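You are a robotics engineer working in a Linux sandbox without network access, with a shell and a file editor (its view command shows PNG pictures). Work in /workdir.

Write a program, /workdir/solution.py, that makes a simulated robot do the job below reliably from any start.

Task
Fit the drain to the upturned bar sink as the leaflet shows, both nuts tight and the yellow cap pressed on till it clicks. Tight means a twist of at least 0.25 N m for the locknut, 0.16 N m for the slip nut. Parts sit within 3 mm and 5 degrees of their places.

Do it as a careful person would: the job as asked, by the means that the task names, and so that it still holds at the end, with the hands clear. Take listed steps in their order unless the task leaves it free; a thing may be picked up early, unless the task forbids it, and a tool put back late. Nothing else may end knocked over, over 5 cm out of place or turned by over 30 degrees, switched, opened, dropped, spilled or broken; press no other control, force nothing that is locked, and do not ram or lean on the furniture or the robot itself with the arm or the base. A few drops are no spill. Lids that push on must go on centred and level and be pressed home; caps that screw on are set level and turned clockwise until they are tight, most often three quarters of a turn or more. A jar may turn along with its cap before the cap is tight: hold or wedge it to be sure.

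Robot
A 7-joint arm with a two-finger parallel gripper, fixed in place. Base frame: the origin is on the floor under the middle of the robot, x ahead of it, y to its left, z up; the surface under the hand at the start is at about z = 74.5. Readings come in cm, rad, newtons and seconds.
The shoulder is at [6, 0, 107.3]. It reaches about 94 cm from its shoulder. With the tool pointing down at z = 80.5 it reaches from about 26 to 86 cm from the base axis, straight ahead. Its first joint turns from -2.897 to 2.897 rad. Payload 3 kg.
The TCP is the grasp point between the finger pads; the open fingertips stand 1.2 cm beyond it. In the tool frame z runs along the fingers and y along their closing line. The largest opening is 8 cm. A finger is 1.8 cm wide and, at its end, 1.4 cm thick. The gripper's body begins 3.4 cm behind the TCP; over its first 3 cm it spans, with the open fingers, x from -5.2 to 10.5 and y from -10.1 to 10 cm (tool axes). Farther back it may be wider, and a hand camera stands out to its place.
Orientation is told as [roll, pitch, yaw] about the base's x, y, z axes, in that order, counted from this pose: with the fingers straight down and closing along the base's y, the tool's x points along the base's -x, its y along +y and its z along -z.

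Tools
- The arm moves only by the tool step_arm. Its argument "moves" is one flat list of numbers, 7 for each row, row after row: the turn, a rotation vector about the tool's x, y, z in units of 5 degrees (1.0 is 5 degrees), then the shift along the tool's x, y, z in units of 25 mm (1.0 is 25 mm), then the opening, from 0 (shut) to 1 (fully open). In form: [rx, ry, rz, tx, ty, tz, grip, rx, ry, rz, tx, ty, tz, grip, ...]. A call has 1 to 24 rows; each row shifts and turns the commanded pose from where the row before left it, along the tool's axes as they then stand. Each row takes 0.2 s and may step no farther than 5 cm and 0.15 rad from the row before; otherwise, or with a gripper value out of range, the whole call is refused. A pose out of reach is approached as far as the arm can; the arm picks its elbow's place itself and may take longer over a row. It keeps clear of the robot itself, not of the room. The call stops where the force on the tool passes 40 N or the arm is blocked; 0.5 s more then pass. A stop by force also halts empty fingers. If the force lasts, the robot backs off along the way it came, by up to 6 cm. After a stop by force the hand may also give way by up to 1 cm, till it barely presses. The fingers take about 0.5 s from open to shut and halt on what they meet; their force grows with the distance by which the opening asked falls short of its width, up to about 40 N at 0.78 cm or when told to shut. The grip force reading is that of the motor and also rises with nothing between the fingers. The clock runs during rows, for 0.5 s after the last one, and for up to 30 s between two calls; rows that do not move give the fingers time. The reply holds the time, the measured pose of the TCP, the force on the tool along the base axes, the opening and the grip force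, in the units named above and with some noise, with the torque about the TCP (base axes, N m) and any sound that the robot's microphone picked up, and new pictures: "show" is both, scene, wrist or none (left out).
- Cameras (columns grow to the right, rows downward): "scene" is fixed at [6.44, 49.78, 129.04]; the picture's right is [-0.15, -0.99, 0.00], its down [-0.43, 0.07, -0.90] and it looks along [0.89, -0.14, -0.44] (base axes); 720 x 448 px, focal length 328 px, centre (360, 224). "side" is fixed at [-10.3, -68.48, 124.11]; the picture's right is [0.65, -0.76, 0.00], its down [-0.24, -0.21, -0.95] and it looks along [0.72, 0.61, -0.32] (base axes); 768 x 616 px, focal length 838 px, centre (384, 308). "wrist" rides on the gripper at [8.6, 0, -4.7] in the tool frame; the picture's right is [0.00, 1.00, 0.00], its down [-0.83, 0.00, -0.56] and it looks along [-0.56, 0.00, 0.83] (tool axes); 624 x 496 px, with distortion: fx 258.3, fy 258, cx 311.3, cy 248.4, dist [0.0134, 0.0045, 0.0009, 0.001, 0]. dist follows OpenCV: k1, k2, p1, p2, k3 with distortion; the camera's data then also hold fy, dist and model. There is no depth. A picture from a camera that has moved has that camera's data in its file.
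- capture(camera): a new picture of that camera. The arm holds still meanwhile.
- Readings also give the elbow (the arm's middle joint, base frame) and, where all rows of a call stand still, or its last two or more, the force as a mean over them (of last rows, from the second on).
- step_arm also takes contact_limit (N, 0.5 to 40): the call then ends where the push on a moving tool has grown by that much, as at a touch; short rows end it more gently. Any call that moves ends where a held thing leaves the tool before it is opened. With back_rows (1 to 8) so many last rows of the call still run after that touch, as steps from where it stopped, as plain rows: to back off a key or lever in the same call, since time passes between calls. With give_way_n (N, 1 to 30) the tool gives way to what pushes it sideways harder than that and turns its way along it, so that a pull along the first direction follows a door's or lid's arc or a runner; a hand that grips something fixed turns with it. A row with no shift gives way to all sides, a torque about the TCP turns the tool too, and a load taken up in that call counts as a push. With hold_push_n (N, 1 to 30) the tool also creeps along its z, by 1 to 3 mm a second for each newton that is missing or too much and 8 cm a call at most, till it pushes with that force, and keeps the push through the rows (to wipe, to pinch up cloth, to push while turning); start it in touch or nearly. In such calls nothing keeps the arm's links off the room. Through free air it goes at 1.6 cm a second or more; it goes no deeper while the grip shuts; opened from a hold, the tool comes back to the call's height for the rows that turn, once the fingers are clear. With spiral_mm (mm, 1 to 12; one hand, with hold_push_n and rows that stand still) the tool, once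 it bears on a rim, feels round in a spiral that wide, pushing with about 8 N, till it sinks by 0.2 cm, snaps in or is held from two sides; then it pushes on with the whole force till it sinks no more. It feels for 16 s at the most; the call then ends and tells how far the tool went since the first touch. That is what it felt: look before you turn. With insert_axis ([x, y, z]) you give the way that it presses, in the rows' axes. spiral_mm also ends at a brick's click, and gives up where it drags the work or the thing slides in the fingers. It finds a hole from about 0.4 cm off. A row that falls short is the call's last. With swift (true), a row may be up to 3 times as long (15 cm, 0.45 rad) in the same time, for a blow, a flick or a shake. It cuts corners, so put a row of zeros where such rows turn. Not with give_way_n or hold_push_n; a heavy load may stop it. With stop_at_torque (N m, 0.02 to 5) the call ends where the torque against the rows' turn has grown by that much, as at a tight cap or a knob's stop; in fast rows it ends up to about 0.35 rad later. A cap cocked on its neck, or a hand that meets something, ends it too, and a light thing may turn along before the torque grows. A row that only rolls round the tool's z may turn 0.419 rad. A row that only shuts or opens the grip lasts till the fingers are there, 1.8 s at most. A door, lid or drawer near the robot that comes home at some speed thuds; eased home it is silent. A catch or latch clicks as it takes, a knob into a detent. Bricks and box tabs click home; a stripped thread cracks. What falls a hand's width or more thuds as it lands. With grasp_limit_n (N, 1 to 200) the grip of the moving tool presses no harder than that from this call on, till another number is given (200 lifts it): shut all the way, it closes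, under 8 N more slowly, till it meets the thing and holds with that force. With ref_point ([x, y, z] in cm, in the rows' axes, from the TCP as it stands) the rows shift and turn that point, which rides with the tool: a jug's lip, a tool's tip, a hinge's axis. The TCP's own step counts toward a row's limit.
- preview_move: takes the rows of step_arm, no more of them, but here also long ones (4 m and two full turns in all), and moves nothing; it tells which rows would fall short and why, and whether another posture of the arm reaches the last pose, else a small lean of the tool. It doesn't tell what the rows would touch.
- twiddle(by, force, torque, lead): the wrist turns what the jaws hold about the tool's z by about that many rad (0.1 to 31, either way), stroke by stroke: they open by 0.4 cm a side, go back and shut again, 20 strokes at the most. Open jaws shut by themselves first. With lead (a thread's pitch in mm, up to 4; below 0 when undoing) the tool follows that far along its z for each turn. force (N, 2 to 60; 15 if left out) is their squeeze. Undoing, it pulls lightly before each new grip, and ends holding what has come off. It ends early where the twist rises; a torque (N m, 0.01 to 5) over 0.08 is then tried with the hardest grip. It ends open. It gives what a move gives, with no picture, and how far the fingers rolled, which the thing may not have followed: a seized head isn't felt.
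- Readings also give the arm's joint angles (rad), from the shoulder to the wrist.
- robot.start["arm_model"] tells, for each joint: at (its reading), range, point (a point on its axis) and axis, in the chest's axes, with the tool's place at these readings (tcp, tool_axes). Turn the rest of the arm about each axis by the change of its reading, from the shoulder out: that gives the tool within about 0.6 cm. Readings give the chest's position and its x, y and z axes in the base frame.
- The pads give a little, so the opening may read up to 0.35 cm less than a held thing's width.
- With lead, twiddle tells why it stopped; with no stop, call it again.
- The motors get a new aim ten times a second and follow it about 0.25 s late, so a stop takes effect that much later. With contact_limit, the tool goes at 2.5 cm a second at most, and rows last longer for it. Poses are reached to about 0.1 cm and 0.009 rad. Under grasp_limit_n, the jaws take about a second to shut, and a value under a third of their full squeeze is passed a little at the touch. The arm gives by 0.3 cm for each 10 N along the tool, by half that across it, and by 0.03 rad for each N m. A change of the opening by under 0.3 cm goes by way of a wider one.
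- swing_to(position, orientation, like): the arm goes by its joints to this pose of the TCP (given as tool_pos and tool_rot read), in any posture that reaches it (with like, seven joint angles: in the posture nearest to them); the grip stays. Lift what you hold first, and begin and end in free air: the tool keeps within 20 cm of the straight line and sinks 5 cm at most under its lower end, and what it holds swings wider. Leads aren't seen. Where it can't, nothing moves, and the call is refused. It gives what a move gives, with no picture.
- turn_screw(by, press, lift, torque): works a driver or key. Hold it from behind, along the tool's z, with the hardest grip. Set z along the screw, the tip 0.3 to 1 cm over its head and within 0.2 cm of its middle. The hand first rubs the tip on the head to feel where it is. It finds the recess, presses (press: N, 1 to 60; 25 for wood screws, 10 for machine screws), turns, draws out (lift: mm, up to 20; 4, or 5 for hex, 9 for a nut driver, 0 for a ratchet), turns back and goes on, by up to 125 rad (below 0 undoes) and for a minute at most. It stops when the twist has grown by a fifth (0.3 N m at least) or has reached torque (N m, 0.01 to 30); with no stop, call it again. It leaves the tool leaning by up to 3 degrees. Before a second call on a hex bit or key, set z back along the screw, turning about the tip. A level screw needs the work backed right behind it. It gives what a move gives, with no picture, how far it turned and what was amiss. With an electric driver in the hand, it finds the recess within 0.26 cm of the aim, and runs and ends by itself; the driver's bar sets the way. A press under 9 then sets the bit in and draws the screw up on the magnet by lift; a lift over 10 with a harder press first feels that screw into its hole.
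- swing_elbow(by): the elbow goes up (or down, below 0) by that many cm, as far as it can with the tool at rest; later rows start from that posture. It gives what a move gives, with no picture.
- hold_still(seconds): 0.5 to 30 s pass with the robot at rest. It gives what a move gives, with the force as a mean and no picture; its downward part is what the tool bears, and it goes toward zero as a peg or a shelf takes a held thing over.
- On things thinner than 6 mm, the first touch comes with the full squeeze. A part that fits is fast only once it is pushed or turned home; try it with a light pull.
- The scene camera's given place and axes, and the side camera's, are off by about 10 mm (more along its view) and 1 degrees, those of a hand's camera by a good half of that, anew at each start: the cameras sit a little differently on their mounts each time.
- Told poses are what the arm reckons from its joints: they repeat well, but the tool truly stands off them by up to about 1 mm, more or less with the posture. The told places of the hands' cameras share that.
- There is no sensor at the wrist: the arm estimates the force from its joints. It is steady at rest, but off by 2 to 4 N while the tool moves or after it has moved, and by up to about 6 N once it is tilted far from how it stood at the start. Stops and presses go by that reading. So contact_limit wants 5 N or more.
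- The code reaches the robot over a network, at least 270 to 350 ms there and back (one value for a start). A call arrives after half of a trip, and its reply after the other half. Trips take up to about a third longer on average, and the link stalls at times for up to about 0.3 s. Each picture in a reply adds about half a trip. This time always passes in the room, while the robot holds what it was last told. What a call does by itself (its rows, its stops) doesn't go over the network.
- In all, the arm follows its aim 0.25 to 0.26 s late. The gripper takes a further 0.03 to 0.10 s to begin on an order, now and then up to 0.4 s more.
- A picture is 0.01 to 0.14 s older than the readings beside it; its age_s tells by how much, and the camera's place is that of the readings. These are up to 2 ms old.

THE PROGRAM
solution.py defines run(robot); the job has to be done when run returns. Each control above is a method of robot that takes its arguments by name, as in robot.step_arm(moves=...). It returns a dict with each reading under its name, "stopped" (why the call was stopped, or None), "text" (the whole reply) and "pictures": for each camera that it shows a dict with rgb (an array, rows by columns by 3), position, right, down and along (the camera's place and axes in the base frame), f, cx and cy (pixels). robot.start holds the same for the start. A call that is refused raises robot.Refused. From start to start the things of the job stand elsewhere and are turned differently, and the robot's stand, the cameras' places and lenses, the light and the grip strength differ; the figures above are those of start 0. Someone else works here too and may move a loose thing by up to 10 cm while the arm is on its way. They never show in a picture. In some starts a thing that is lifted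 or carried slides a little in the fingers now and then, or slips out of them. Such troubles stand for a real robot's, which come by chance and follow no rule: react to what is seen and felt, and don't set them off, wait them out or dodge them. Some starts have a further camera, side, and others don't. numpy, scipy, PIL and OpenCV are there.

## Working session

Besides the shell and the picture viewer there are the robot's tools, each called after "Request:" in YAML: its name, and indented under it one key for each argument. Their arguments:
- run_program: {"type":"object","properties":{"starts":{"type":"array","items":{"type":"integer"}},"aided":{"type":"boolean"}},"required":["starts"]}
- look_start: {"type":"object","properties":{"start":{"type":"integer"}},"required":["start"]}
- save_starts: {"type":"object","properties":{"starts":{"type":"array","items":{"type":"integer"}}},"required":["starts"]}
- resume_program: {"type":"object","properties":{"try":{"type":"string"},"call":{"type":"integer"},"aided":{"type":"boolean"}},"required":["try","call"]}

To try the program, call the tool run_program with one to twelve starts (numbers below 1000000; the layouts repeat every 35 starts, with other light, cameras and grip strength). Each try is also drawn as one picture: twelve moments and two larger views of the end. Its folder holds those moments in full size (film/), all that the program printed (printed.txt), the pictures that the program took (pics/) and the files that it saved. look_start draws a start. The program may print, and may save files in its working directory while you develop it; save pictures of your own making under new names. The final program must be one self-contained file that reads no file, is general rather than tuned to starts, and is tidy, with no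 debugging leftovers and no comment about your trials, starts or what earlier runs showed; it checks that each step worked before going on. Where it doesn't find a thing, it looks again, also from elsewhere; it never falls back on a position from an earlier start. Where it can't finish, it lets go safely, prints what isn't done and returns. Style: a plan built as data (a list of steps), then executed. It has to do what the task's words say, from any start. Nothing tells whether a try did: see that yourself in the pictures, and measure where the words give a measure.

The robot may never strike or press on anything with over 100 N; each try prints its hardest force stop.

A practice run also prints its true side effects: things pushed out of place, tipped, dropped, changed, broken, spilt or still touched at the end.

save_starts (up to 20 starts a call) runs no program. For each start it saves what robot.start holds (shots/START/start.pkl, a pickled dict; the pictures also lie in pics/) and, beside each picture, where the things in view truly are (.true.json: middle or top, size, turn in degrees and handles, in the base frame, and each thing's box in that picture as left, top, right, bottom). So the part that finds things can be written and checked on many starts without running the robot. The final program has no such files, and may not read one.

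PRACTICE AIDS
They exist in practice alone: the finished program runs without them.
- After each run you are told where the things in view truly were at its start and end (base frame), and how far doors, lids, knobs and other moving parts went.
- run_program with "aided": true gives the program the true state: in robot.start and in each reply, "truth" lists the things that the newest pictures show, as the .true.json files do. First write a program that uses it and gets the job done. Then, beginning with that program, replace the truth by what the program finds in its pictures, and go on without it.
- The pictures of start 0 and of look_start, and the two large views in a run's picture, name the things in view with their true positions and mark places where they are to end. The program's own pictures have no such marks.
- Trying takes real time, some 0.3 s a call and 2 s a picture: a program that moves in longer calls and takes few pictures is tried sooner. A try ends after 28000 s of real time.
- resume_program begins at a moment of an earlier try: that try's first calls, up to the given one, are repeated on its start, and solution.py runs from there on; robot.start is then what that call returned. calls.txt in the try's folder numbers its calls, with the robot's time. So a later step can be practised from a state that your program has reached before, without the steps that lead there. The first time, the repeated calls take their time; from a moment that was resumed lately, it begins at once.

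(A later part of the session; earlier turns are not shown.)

```bash
cd /workdir; cut -c1-175 runs/029_start0/out.txt | grep -v "cands" | head -150
```

```text
[18] calib 8 q 0.91 [66.91, -7.05, 86.0] [67.0, -7.0, 82.9] [-0.53, 0.11, 0.53, 0.0, 0.01, -0.01]
[18] ## Done: find the sink
[31] ## Done: find the parts
[31] ## Done: have the slip nut within reach
[31] ## Done: have the cap within reach
[36] inspect rubber gasket q 0.83 [59.46, 11.9, 76.63] tilt 0.7 ERR [-0.04, -0.1, 0.03] truetilt 0
[36] take rubber gasket [61.3, 13.77, 77.84] slant 0 shallow True open 1.6 tooltilt 1
[38]   . step_ [61.22, 13.86, 82.82] F [-1.3, 1.5, 1.4] Tz 0.15 w 1.6
[44] recheck q 0.72 [61.37, 13.76, 77.85]
[45]   . step_ [61.33, 13.72, 77.84] F [-2.4, 0.5, 2.2] Tz -0.04 w 1.6 TOUCH
[47]   . step_ [61.34, 13.63, 77.86] F [-2.3, 1.1, 0.8] Tz 0.17 w 1.17 stopped in row 1: the force on the tool passed its limit at 40 N (the readings are from after the stop);
[47] ## Setback (put the rubber gasket on): the arm was stopped: stopped in row 1: the force on the tool passed its limit at 40 N (the readings are from after the stop); the c
[51]   . step_ [61.24, 13.76, 83.86] F [-1.6, 0.1, 0.2] Tz -0.22 w 7.96
[55] inspect rubber gasket q 0.79 [59.45, 11.64, 76.65] tilt 0.0 ERR [-0.05, -0.06, -0.05] truetilt 2
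[55] take rubber gasket [57.18, 12.94, 77.79] slant 0 shallow True open 1.6 tooltilt 0
[57]   . step_ [57.23, 12.87, 82.79] F [-3.2, -0.2, 1.3] Tz -0.32 w 1.53
[63] recheck q 0.84 [57.1, 12.93, 77.79]
[64]   . step_ [57.05, 12.96, 77.83] F [-1.9, 0.9, 0.3] Tz 0.01 w 1.53 TOUCH
[66]   . step_ [57.08, 12.95, 77.83] F [-3.1, 0.2, 5.0] Tz -0.09 w 0.59
[69] let go rubber gasket foot [61.37, 15.31, 76.37]
[70]   . step_ [59.09, 16.62, 77.72] F [-2.5, -0.6, 1.8] Tz -0.01 w 1.59
[73]   . step_ [59.08, 16.61, 82.75] F [-2.1, 0.4, 0.8] Tz -0.02 w 8.0
[77] inspect rubber gasket q 0.88 [61.29, 15.2, 76.36] tilt 10.6 ERR [-0.11, -0.1, -0.04] truetilt 11
[77] take rubber gasket [59.08, 16.61, 77.0] slant 0 shallow False open 1.6 tooltilt 11
[79]   . step_ [59.56, 17.4, 81.85] F [-1.9, -0.5, 0.9] Tz -0.01 w 1.6
[83] recheck q 0.87 [59.08, 16.6, 77.0]
[85]   . step_ [59.07, 16.59, 77.04] F [-2.4, 1.0, 4.8] Tz 0.13 w 0.56
[88] hold q 0.85 [0.07, -2.62, 1.17] [-0.02, -0.09, -1.0] [61.18, 15.09, 79.97] tilt 13.0 ERR [-0.12, -0.11, -0.03] truetilt 13
[90] hold q 0.88 [0.04, -2.63, 1.18] [-0.01, -0.09, -1.0] [66.87, -7.06, 93.1] tilt 0.3 ERR [-0.03, -0.06, -0.1] truetilt 0
[90] sink q 0.96 [66.94, -7.02, 85.99] [67.0, -7.0]
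[90] aim q 0.96 [66.94, -7.03, 90.02]
[96]   . step_ [64.63, -5.63, 91.21] F [-2.5, -0.2, 4.0] Tz -0.01 w 0.55 TOUCH
[96] let go rubber gasket foot [66.98, -7.02, 90.28]
[97]   . step_ [64.64, -5.62, 91.21] F [-1.4, 0.0, 1.8] Tz 0.03 w 1.55
[100]   . step_ [64.17, -5.41, 96.14] F [-0.4, 1.6, -0.1] Tz -0.1 w 7.97
[104] sink q 0.71 [66.95, -7.03, 85.99] [67.0, -7.0]
[104] inspect rubber gasket q 0.70 [66.96, -6.98, 86.53] tilt 0.4 ERR [-0.04, -0.08, -0.07] truetilt 0
[104] ## Done: put the rubber gasket on
[104] ## Done: have the gasket lie flat
[108] inspect friction ring q 0.95 [68.96, 11.93, 76.5] tilt 0.2 ERR [-0.04, -0.07, -0.1] truetilt 0
[108] take friction ring [68.96, 11.94, 77.2] slant 0 shallow False open 8.0 tooltilt 0
[111]   . step_ [69.02, 11.91, 82.22] F [-2.0, 3.2, -0.7] Tz -0.03 w 7.97
[117] recheck q 0.94 [68.94, 11.97, 77.2]
[119]   . step_ [68.92, 11.96, 77.25] F [-1.7, -1.0, 2.4] Tz 0.03 w 5.75
[122] hold q 0.87 [0.07, -0.04, 0.83] [-0.0, 0.01, -1.0] [68.93, 11.91, 80.57] tilt 0.4 ERR [-0.07, 0.01, -0.03] truetilt 0
[124] hold q 0.81 [0.1, -0.04, 0.81] [-0.01, 0.01, -1.0] [67.12, -7.05, 93.2] tilt 0.3 ERR [-0.08, 0.05, -0.0] truetilt 0
[124] sink q 0.90 [66.95, -7.03, 86.03] [67.0, -7.0]
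[124] aim q 0.90 [66.95, -7.03, 90.06]
[127]   . step_ [67.03, -7.09, 88.01] F [-0.8, 0.0, 2.1] Tz -0.04 w 5.75 TOUCH
[127] let go friction ring foot [66.97, -7.01, 87.2]
[128]   . step_ [67.03, -7.09, 88.01] F [-0.8, 0.3, 1.7] Tz -0.06 w 7.55
[131]   . step_ [66.92, -7.08, 94.07] F [-1.2, 0.1, 0.0] Tz -0.07 w 8.0
[135] sink q 0.86 [66.93, -7.04, 85.99] [67.0, -7.0]
[135] inspect friction ring q 0.60 [67.01, -7.1, 86.8] tilt 1.0 ERR [-0.09, 0.0, -0.1] truetilt 0
[135] ## Done: put the friction ring on
[135] ## Done: have the friction ring lie flat
[139] inspect locknut q 0.81 [46.87, 4.98, 74.98] tilt 0.0 ERR [-0.03, -0.12, -0.02] truetilt 0
[139] take locknut [46.87, 4.98, 75.83] slant 0 shallow False open 7.9 tooltilt 0
[141]   . step_ [46.94, 5.04, 80.77] F [-2.0, -1.3, 2.7] Tz -0.06 w 8.0
[147] recheck q 0.79 [46.88, 4.99, 75.8]
[149]   . step_ [46.85, 4.98, 75.76] F [-1.9, -0.8, 1.4] Tz -0.02 w 5.66
[152] ## Setback (put the locknut on): the locknut is not in the fingers as it should be
[153]   . step_ [46.75, 4.98, 79.75] F [-0.1, 1.5, 2.4] Tz -0.21 w 0.0 stopped in row 1: the held thing left the tool; the commanded pose is now the measured one
[153] ## Setback (put the locknut on): the part slipped out of the fingers
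[156]   . step_ [46.77, 4.97, 83.73] F [-1.4, 1.0, -0.7] Tz -0.1 w 8.0
[160] inspect locknut q 0.81 [47.24, 4.86, 74.96] tilt 0.0 ERR [-0.06, -0.14, -0.04] truetilt 0
[160] take locknut [47.24, 4.86, 75.81] slant 0 shallow False open 7.9 tooltilt 0
[162]   . step_ [47.27, 4.88, 80.84] F [-2.6, 1.7, 0.9] Tz -0.08 w 8.0
[168] recheck q 0.84 [47.16, 4.9, 75.78]
[170]   . step_ [47.2, 4.88, 75.77] F [-1.5, -0.8, 2.9] Tz 0.02 w 5.66
[173] hold q 0.89 [0.0, -0.05, 1.34] [0.0, 0.0, -1.0] [47.09, 4.84, 78.89] tilt 0.2 ERR [-0.11, -0.06, -0.11] truetilt 0
[175] hold q 0.88 [-0.0, -0.05, 1.34] [0.01, -0.0, -1.0] [66.99, -6.99, 93.74] tilt 0.5 ERR [-0.11, 0.01, -0.06] truetilt 0
[175] sink q 0.92 [66.94, -7.05, 86.01] [67.0, -7.0]
[175] aim q 0.92 [66.94, -7.05, 90.04]
[177]   . step_ [66.89, -7.0, 89.11] F [-2.6, 1.1, 2.9] Tz -0.05 w 5.66 TOUCH
[177] let go locknut foot [66.88, -7.05, 87.77]
[178]   . step_ [66.89, -7.0, 89.11] F [-1.7, 1.3, 2.1] Tz -0.03 w 7.46
[181]   . step_ [66.88, -6.98, 94.11] F [-0.9, 0.8, 0.3] Tz -0.08 w 7.96
[185] sink q 0.85 [66.91, -7.0, 86.02] [67.0, -7.0]
[185] inspect locknut q 0.69 [66.9, -7.02, 88.29] tilt 0.7 ERR [-0.1, -0.02, -0.11] truetilt 0
[185] ## Done: put the locknut on
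[187] sink q 0.92 [66.89, -7.04, 86.01] [67.0, -7.0]
[189] recheck q 0.92 [66.89, -7.04, 89.24]
[191]   . twidd [66.92, -6.98, 89.18] F [-1.2, 1.7, 1.5] Tz 0.06 w 7.18 fingers rolled: 6.283 strokes: 3
[193]   . twidd [66.92, -7.02, 88.96] F [-1.3, -1.4, 1.0] Tz 0.11 w 7.18 fingers rolled: 6.283 strokes: 3
[195]   . twidd [66.87, -7.06, 88.78] F [-1.4, 1.3, 0.2] Tz 0.09 w 7.16 fingers rolled: 6.283 strokes: 3
[197]   . twidd [66.88, -7.06, 88.6] F [-2.0, -1.6, 1.9] Tz -0.06 w 7.15 fingers rolled: 6.283 strokes: 3
[199]   . twidd [66.98, -7.01, 88.6] F [-1.7, -1.1, 0.6] Tz -0.1 w 7.18 fingers rolled: 0.14 strokes: 2 stopped: the twist at the wrist rose to the torque asked for
[200]   . step_ [66.98, -7.01, 88.61] F [-2.0, -1.1, 0.1] Tz -0.1 w 7.97
[205] sink q 0.85 [66.95, -7.01, 86.01] [67.0, -7.0]
[205] inspect locknut q 0.68 [66.94, -7.03, 87.44] tilt 0.4 ERR [-0.06, -0.03, -0.06] truetilt 0
[205] ## Done: tighten the locknut
[209] inspect flanged washer q 0.83 [67.53, -35.81, 76.28] tilt 0.0 ERR [-0.07, -0.01, -0.02] truetilt 0
[209] take flanged washer [67.53, -35.81, 77.2] slant 0 shallow False open 4.9 tooltilt 0
[212]   . step_ [67.52, -35.79, 82.17] F [0.4, 0.9, 1.2] Tz 0.04 w 4.88
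[215] recheck q 0.77 [67.59, -35.86, 77.19]
[217]   . step_ [67.59, -35.87, 77.22] F [-1.3, 1.2, 1.2] Tz -0.05 w 2.72
[220] hold q 0.45 [-0.05, -0.02, 1.62] [0.01, -0.0, -1.0] [67.5, -35.89, 80.1] tilt 0.3 ERR [0.0, -0.09, -0.1] truetilt 0
[222] hold q 0.55 [-0.08, -0.04, 1.66] [0.0, -0.0, -1.0] [66.92, -6.97, 93.73] tilt 0.3 ERR [-0.08, -0.07, -0.07] truetilt 0
[222] sink q 0.90 [66.92, -7.01, 86.01] [67.0, -7.0]
[222] aim q 0.90 [66.92, -7.01, 90.04]
[228]   . step_ [67.0, -7.03, 91.47] F [-0.9, -0.5, 3.4] Tz 0.03 w 2.72 TOUCH
[228] let go flanged washer foot [66.97, -6.95, 89.81]
[229]   . step_ [66.99, -7.14, 91.46] F [-0.6, 0.8, 2.8] Tz 0.01 w 4.52
[232]   . step_ [66.92, -7.07, 96.46] F [-0.7, 0.1, 0.4] Tz 0.08 w 8.0
[236] sink q 0.82 [66.94, -7.03, 86.01] [67.0, -7.0]
[236] inspect flanged washer q 0.73 [66.92, -7.0, 90.41] tilt 0.3 ERR [-0.08, 0.0, -0.09] truetilt 0
[236] ## Done: put the flanged washer on
[240] inspect tailpiece q 0.70 [75.12, -37.34, 79.94] tilt 0.1 ERR [-0.08, -0.04, 0.04] truetilt 0
[240] take tailpiece [75.12, -37.34, 82.49] slant 0 shallow False open 5.3 tooltilt 0
[242]   . step_ [75.03, -37.39, 87.41] F [-3.1, 0.8, 1.6] Tz -0.02 w 5.4
[245] recheck q 0.64 [75.09, -37.35, 82.48]
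[247]   . step_ [75.07, -37.28, 82.53] F [-2.3, -0.5, 2.0] Tz 0.0 w 3.16
[250] hold q 0.71 [-0.07, -0.07, 6.9] [0.01, 0.01, -1.0] [75.07, -37.3, 83.88] tilt 0.5 ERR [-0.13, -0.0, -0.12] truetilt 1
[252] hold q 0.69 [-0.08, -0.07, 6.91] [0.01, 0.0, -1.0] [66.98, -7.12, 98.37] tilt 0.6 ERR [-0.02, -0.02, -0.13] truetilt 0
[252] sink q 0.95 [66.94, -7.03, 86.0] [67.0, -7.0]
[252] aim q 0.76 [66.91, -7.02, 90.94]
[255]   . step_ [66.87, -7.02, 97.0] F [-2.5, 0.5, 3.9] Tz 0.03 w 3.16 TOUCH
[255] let go tailpiece foot [66.93, -6.99, 90.09]
[256]   . step_ [66.87, -7.02, 97.0] F [-2.9, -0.8, 4.3] Tz 0.01 w 4.97
[259]   . step_ [66.85, -7.01, 102.02] F [-1.9, -0.6, 0.0] Tz -0.15 w 7.96
[263] sink q 0.92 [66.93, -7.06, 86.0] [67.0, -7.0]
[263] inspect tailpiece q 0.74 [66.86, -7.02, 94.35] tilt 0.6 ERR [-0.04, -0.02, -0.05] truetilt 0
[263] ## Done: stand the tailpiece on
[267] inspect slip nut q 0.86 [50.22, -21.1, 75.38] tilt 0.0 ERR [-0.08, -0.0, -0.02] truetilt 0
[267] take slip nut [50.22, -21.1, 76.08] slant 0 shallow False open 7.0 tooltilt 0
[269]   . step_ [50.26, -21.21, 81.08] F [-0.7, 1.8, 2.1] Tz 0.03 w 6.96
[275] recheck q 0.93 [50.18, -21.13, 76.06]
[277]   . step_ [50.23, -21.09, 76.03] F [-2.3, -0.1, 1.0] Tz 0.03 w 4.75
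[280] hold q 0.83 [0.1, -0.04, 1.58] [-0.0, -0.0, -1.0] [50.08, -21.09, 79.29] tilt 0.2 ERR [-0.12, 0.01, -0.11] truetilt 0
[282] hold q 0.88 [0.08, -0.05, 1.59] [-0.0, 0.0, -1.0] [66.97, -7.01, 102.63] tilt 0.2 ERR [-0.13, -0.01, -0.07] truetilt 0
[282] sink q 0.97 [66.94, -7.05, 86.0] [67.0, -7.0]
[282] aim q 0.88 [66.91, -7.0, 98.54]
[288]   . step_ [66.96, -6.96, 98.51] F [-2.1, 0.0, 2.6] Tz -0.1 w 4.75 TOUCH
[289] let go slip nut foot [66.9, -6.99, 94.25]
[290]   . step_ [66.98, -6.95, 95.83] F [-0.3, 0.0, 2.7] Tz 0.06 w 6.54
[293]   . step_ [66.93, -6.98, 102.61] F [-1.5, 0.2, -0.2] Tz 0.04 w 8.0
[297] sink q 0.92 [66.92, -7.02, 86.05] [67.0, -7.0]
[297] inspect slip nut q 0.83 [66.91, -7.02, 90.49] tilt 0.1 ERR [-0.09, -0.02, -0.11] truetilt 0
[297] ## Done: put the slip nut on
[297] ## Setback (tighten the slip nut): the hand cannot get beside the slip nut
[298]   . step_ [60.97, 0.62, 95.88] F [-1.9, 0.0, 2.5] Tz -0.01 w 8.0
[298] ## Setback (tighten the slip nut): the hand cannot get beside the slip nut
[299]   . step_ [60.97, 0.62, 95.88] F [-1.8, 0.0, 2.9] Tz -0.03 w 8.0
[299] ## Setback (tighten the slip nut): the hand cannot get beside the slip nut
[300]   . step_ [60.97, 0.62, 95.88] F [-2.0, -0.3, 2.8] Tz -0.02 w 8.0
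[300] ## Setback (tighten the slip nut): the hand cannot get beside the slip nut
[301]   . step_ [60.97, 0.62, 95.88] F [-1.4, -0.7, 3.0] Tz 0.0 w 8.0
[301] ## Setback (tighten the slip nut): the hand cannot get beside the slip nut
[302]   . step_ [60.97, 0.62, 95.88] F [-1.1, -0.3, 2.8] Tz -0.02 w 8.0
```

```bash
cd /workdir; ls; wc -l src/*.py
```

```text
dev
pics
runs
shots
solution.py
src
start0
  113 src/a_head.py
  153 src/b_arm.py
   71 src/c_room.py
   89 src/d_view.py
  140 src/e_shape.py
  101 src/f_parts.py
  182 src/g_find.py
  116 src/h_pilot.py
  146 src/i_scout.py
  196 src/j_hand.py
  308 src/k_job.py
 1615 total
```

```bash
cd /workdir; cat src/a_head.py src/b_arm.py src/c_room.py
```

```text
"""Fit the drain to the upturned bar sink, in the order of the leaflet.

Everything is found with the wrist camera, by fitting the outlines of the known
shapes to its pictures.  Lengths are in cm, angles in rad, forces in N.
"""
import math
from dataclasses import dataclass, field, replace

import cv2
import numpy as np
from scipy.optimize import least_squares
from scipy.spatial.transform import Rotation

X, Y, Z = np.eye(3)
DOWN = np.diag([-1.0, 1.0, -1.0])        # the tool's axes with the fingers straight down
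deg = math.radians

TABLE = 74.5
BOARD = TABLE + 1.2
PEG = BOARD + 0.8                        # the shoulder of a peg, on which a ring lies
SINK = BOARD + 10.35                     # the sink's bottom, which faces up
BOSS = SINK + 0.45                       # the flat round the drain
DRAIN = BOSS + 3.58                      # the drain's mouth
TIP = 1.18                               # from the TCP to the fingertips


class Setback(Exception):
    """Something went otherwise than planned; the step may be tried again."""


class Undone(Setback):
    """A part that was put on before is no longer in its place."""

    def __init__(self, part):
        super().__init__(f"the {part.name} is no longer in its place")
        self.part = part


class Failure(Exception):
    """The job cannot be finished."""


# ---------------------------------------------------------------- geometry

def norm(v):
    return float(np.linalg.norm(v))


def unit(v):
    return np.asarray(v, float) / max(norm(v), 1e-9)


def turn(vector):
    return cv2.Rodrigues(np.asarray(vector, float))[0]


def rotvec(matrix):
    return Rotation.from_matrix(matrix).as_rotvec()


def angle(a, b):
    return math.acos(np.clip(unit(a) @ unit(b), -1, 1))


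def align(a, b):
    """The shortest rotation that takes direction a to direction b."""
    axis = np.cross(a, b)
    return turn(unit(axis if norm(axis) > 1e-6 else np.cross(a, [0.6, 0.8, 0])) * angle(a, b))


def grid(*axes):
    return np.stack(np.meshgrid(*axes, indexing="ij"), -1).reshape(-1, len(axes))


@dataclass(frozen=True)
class Pose:
    p: np.ndarray
    R: np.ndarray = field(default_factory=lambda: np.eye(3))

    def __matmul__(self, other):
        return Pose(self.p + self.R @ other.p, self.R @ other.R)

    def __call__(self, points):
        return np.asarray(points, float) @ self.R.T + self.p

    @property
    def inverse(self):
        return Pose(-self.R.T @ self.p, self.R.T)

    @property
    def axis(self):
        return self.R[:, 2]

    def shifted(self, by):
        return Pose(self.p + by, self.R)

    def at_height(self, z):
        return Pose(np.array([self.p[0], self.p[1], z]), self.R)

    def back(self, distance):
        return self.shifted(-distance * self.axis)

    def turned(self, vector, about):
        rotation = turn(vector)
        return Pose(about + rotation @ (self.p - about), rotation @ self.R)

    def towards(self, other, step=4.5, swing=0.14):
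        """Evenly spaced poses from this one (left out) to the other."""
        w = rotvec(self.R.T @ other.R)
        n = max(1, math.ceil(norm(other.p - self.p) / step), math.ceil(norm(w) / swing))
        return [Pose(self.p + (other.p - self.p) * k / n, self.R @ turn(w * k / n))
                for k in range(1, n + 1)]


# ---------------------------------------------------------------- the arm

class Chain:
    """The arm's kinematics, to tell beforehand what it can reach and where its links go."""

    def __init__(self, start):
        model = start["arm_model"]
        chest = Pose(np.array(start["chest position"]), np.array(start["chest axes"]).T)
        self.at = np.array(model["at"])
        self.low, self.high = np.array(model["range"]).T
        self.points = chest(model["point"])
        self.axes = np.array([unit(chest.R @ axis) for axis in model["axis"]])
        self.tool = chest @ Pose(np.array(model["tcp"]), np.array(model["tool_axes"]).T)
        self.shoulder = self.points[0]

    def forward(self, q):
        """The tool's pose, and a point and the direction of each joint's axis."""
        R, t, points, axes = np.eye(3), np.zeros(3), [], []
        for point, axis, change in zip(self.points, self.axes, q - self.at):
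            points.append(R @ point + t)
            axes.append(R @ axis)
            R = R @ turn(axis * change)
            t = points[-1] - R @ point
        return Pose(t, R) @ self.tool, np.array(points), np.array(axes)

    def bearing(self, point):
        return math.atan2(point[1] - self.shoulder[1], point[0] - self.shoulder[0])

    def solve(self, goal, margin=0.1):
        """Joint angles, elbow up, that reach the goal with a margin to the limits; or None."""
        if norm(goal.back(21).p - self.shoulder) > 81:
            return None
        bearing = self.bearing(goal.p)
        across = -(align(goal.axis, -Z) @ goal.R)[:, 0]
        middle = (self.low[6] + self.high[6]) / 2
        roll = (bearing - math.atan2(across[1], across[0]) - middle + math.pi) % math.tau - math.pi
        q = np.array([bearing, 0.4, 0, 1.4, 0, 1.3, middle + roll])
        low, high = self.low + margin, self.high - margin
        low[3] = 0.5
        free = np.array([1, 1, 0.15, 1, 1, 1, 1])
        for _ in range(30):
            q = np.clip(q, low, high)
            pose, points, axes = self.forward(q)
            error = np.r_[goal.p - pose.p, 25 * rotvec(goal.R @ pose.R.T)]
            if norm(error) < 0.1:
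                return q
            jacobian = np.vstack([np.cross(axes, pose.p - points).T, 25 * axes.T]) * free
            step = free * (jacobian.T @ np.linalg.solve(jacobian @ jacobian.T + np.eye(6), error))
            q = q + step * min(1, 0.5 / np.abs(step).max())
        return None

    def links(self, q):
        """Points inside the forearm and the wrist, which are about 5.5 cm in radius."""
        pose, points, axes = self.forward(q)
        forearm = np.linspace(points[3], points[5], 8)
        return np.vstack([forearm, points[5] + 6 * axes[5], points[5] - 6 * axes[5],
                          [pose.back(d).p for d in (13, 17, 21, 25)]])


def box_points(low, high, spacing=1.4):
    """Points on the faces of a box."""
    points = grid(*(np.linspace(a, b, math.ceil((b - a) / spacing) + 1) for a, b in zip(low, high)))
    return points[(np.isclose(points, low) | np.isclose(points, high)).any(1)]


HAND = np.vstack([box_points((-2.2, -10.1, -5.0), (2.2, 10.1, -3.45)),
                  box_points((-3.2, -10.1, -10.0), (3.2, 10.1, -5.0), 2.0),
                  box_points((-5.2, -2.0, -9.0), (-3.2, 2.0, -4.6)),
                  box_points((7.3, -1.6, -9.0), (10.6, 1.6, -4.6)),
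                  box_points((3.2, -1.2, -11.0), (7.3, 1.2, -7.0))])


def finger_points(width):
    """Points on the two fingers, in the tool's frame: an array of 2 x n x 3."""
    one = np.array([(x, width / 2 + share * thickness, z)
                    for z, thickness in ((TIP, 1.4), (0.3, 1.4), (-0.6, 1.5), (-2.0, 2.1), (-3.4, 2.7))
                    for x in (-0.9, 0, 0.9) for share in (0, 0.5, 1)])
    return np.array([one, one * [1, -1, 1]])


def hand_points(width):
    return np.vstack([HAND, *finger_points(width)])


class Arm:
    """Moves the tool through absolute poses, and keeps the newest readings."""

    def __init__(self, robot):
        self.robot = robot
        self.chain = Chain(robot.start)
        self.opening = 8.0
        self.held = None                 # the part between the fingers
        self.hold = None                 # its pose in the tool's frame
        self.clicks = 0
        self.read(robot.start)

    def read(self, reply):
        self.reply = reply
        self.pose = Pose(np.array(reply["tool_pos"], float),
                         Rotation.from_euler("xyz", reply["tool_rot"]).as_matrix() @ DOWN)
        self.joints = np.array(reply["joint angles"])
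        self.width = reply["width"]
        self.clicks += any(line.startswith("heard") and ("snap" in line or "click" in line)
                           for line in reply["text"].splitlines())
        return reply

    def follow(self, path, rest=0, all_the_way=True, **options):
        """Step through the poses.  True if a touch, asked for by contact_limit, ended it."""
        path = list(path) + [path[-1]] * rest
        while path:
            path = self.pose.towards(path[0], 4.9, 0.148) + path[1:]
            moves, before = [], self.pose
            for pose in path[:24]:
                moves += [*rotvec(before.R.T @ pose.R) / deg(5),
                          *before.R.T @ (pose.p - before.p) / 2.5, self.opening / 8]
                before = pose
            path = path[24:]
            why = self.read(self.robot.step_arm(moves=[float(m) for m in moves], **options))["stopped"]
            if why and "as much as was asked" in why:
                return True
            if why and "left the tool" in why:
                raise Setback("the part slipped out of the fingers")
            if why:
                raise Setback("the arm was stopped: " + why)
            if norm(self.pose.p - before.p) > 3.0:
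                if all_the_way:
                    raise Setback("the arm fell short")
                break
        return False

    def go(self, goal, step=4.5, rest=0):
        self.follow(self.pose.towards(goal, step), rest)

    def settle(self, goal, within=0.04):
        """Go to a pose in free air and trim off what is left of the error."""
        for _ in range(5):
            self.go(goal, step=2.0)
            if norm(self.pose.p - goal.p) < within:
                break

    def feel(self, goal, limit=7.0):
        """Creep to the goal; True if the tool met something on the way."""
        return self.follow(self.pose.towards(goal, step=0.25), contact_limit=limit)

    def nudge(self, by=(0, 0, 0), rest=0, **options):
        """Shift the commanded pose, which in contact is not the measured one."""
        return self.follow([self.pose.shifted(np.asarray(by, float))], rest, **options)

    def grip(self, opening, force=200, rest=2):
        self.opening = opening
        self.nudge(rest=rest, grasp_limit_n=force)


# ---------------------------------------------------------------- what the hand must keep clear of

@dataclass(frozen=True)
class Block:
    """A box, rounded about its own z axis."""
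    pose: Pose
    half: tuple
    rounding: float = 0.0

    def distance(self, points):
        d = np.abs((points - self.pose.p) @ self.pose.R) - self.half
        dx, dy = d[:, 0] + self.rounding, d[:, 1] + self.rounding
        side = (np.hypot(np.maximum(dx, 0), np.maximum(dy, 0))
                + np.minimum(np.maximum(dx, dy), 0) - self.rounding)
        return (np.hypot(np.maximum(side, 0), np.maximum(d[:, 2], 0))
                + np.minimum(np.maximum(side, d[:, 2]), 0))


PEGS = ((-7.5, 19.0), (2.0, 19.0))       # in the jig's frame, whose origin is under the drain


class Room:
    """The table, the jig with the sink, the leaflet and the parts seen so far."""

    def __init__(self, jig):
        self.jig = jig
        self.stack = DRAIN               # the top of what has been fitted
        self.parts = {}                  # part -> its pose, for those that lie about
        cells = jig(grid(*[np.arange(-34.95, 35, 0.1)] * 2, [TABLE + 0.5]))
        tops = [np.where(block.distance(cells) < 0, block.pose.p[2] + block.half[2], TABLE)
                for block in self.supports()]
        self.heights = np.max(tops, 0).reshape(700, 700)

    def stand(self, u, v, half_u, half_v, top, rounding=0.0):
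        middle = Pose(np.array([u, v, (TABLE + top) / 2]))
        return Block(self.jig @ middle, (half_u, half_v, (top - TABLE) / 2), rounding)

    def supports(self):
        return [self.stand(0, 0, 13.5, 31, BOARD), self.stand(0, 0, 13.0, 13.0, BOARD + 1.2),
                self.stand(0, 0, 10.6, 10.6, SINK, 3.5), self.stand(0, 0, 3.6, 3.6, BOSS, 3.6),
                *(self.stand(u, v, r, r, top, r) for u, v in PEGS for r, top in ((2.6, PEG), (2.17, PEG + 0.15)))]

    def obstacles(self, but=None):
        leaflet = Pose(np.array([26.0, 30.0, 87.5]), turn(deg(20) * Y))
        return [self.stand(0, 0, 2.4, 2.4, self.stack, 2.4), Block(self.jig @ leaflet, (7.0, 29.0, 14.5)),
                *(Block(pose @ Pose(part.middle), (part.radius, part.radius, part.height / 2), part.radius)
                  for part, pose in self.parts.items() if part is not but)]

    def ground(self, spots):
        """The height of what would carry a thing at each of these places (x, y)."""
        cells = ((spots - self.jig.p[:2]) @ self.jig.R[:2, :2] + 35) / 0.1
        return self.heights[tuple(np.moveaxis(np.clip(cells, 0, 699).astype(int), -1, 0))]

    def gaps(self, points, but=None):
        """How far each point is from everything but that part."""
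        blocks = self.supports() + self.obstacles(but)
        return np.min([points[:, 2] - TABLE] + [block.distance(points) for block in blocks], 0)

    def gap(self, points, but=None):
        return self.gaps(points, but).min()

    def on_axis(self, point):
        """Whether a point is over the flat round the drain."""
        return norm((point - self.jig.p)[:2]) < 2.5

    def in_sight(self, eye, points):
        """Which of the points the sink does not hide from the eye."""
        ray = points + np.linspace(0.04, 0.6, 12)[:, None, None] * (eye - points)
        return (ray[..., 2] > self.ground(ray[..., :2]) - 1.5).all(0)
```

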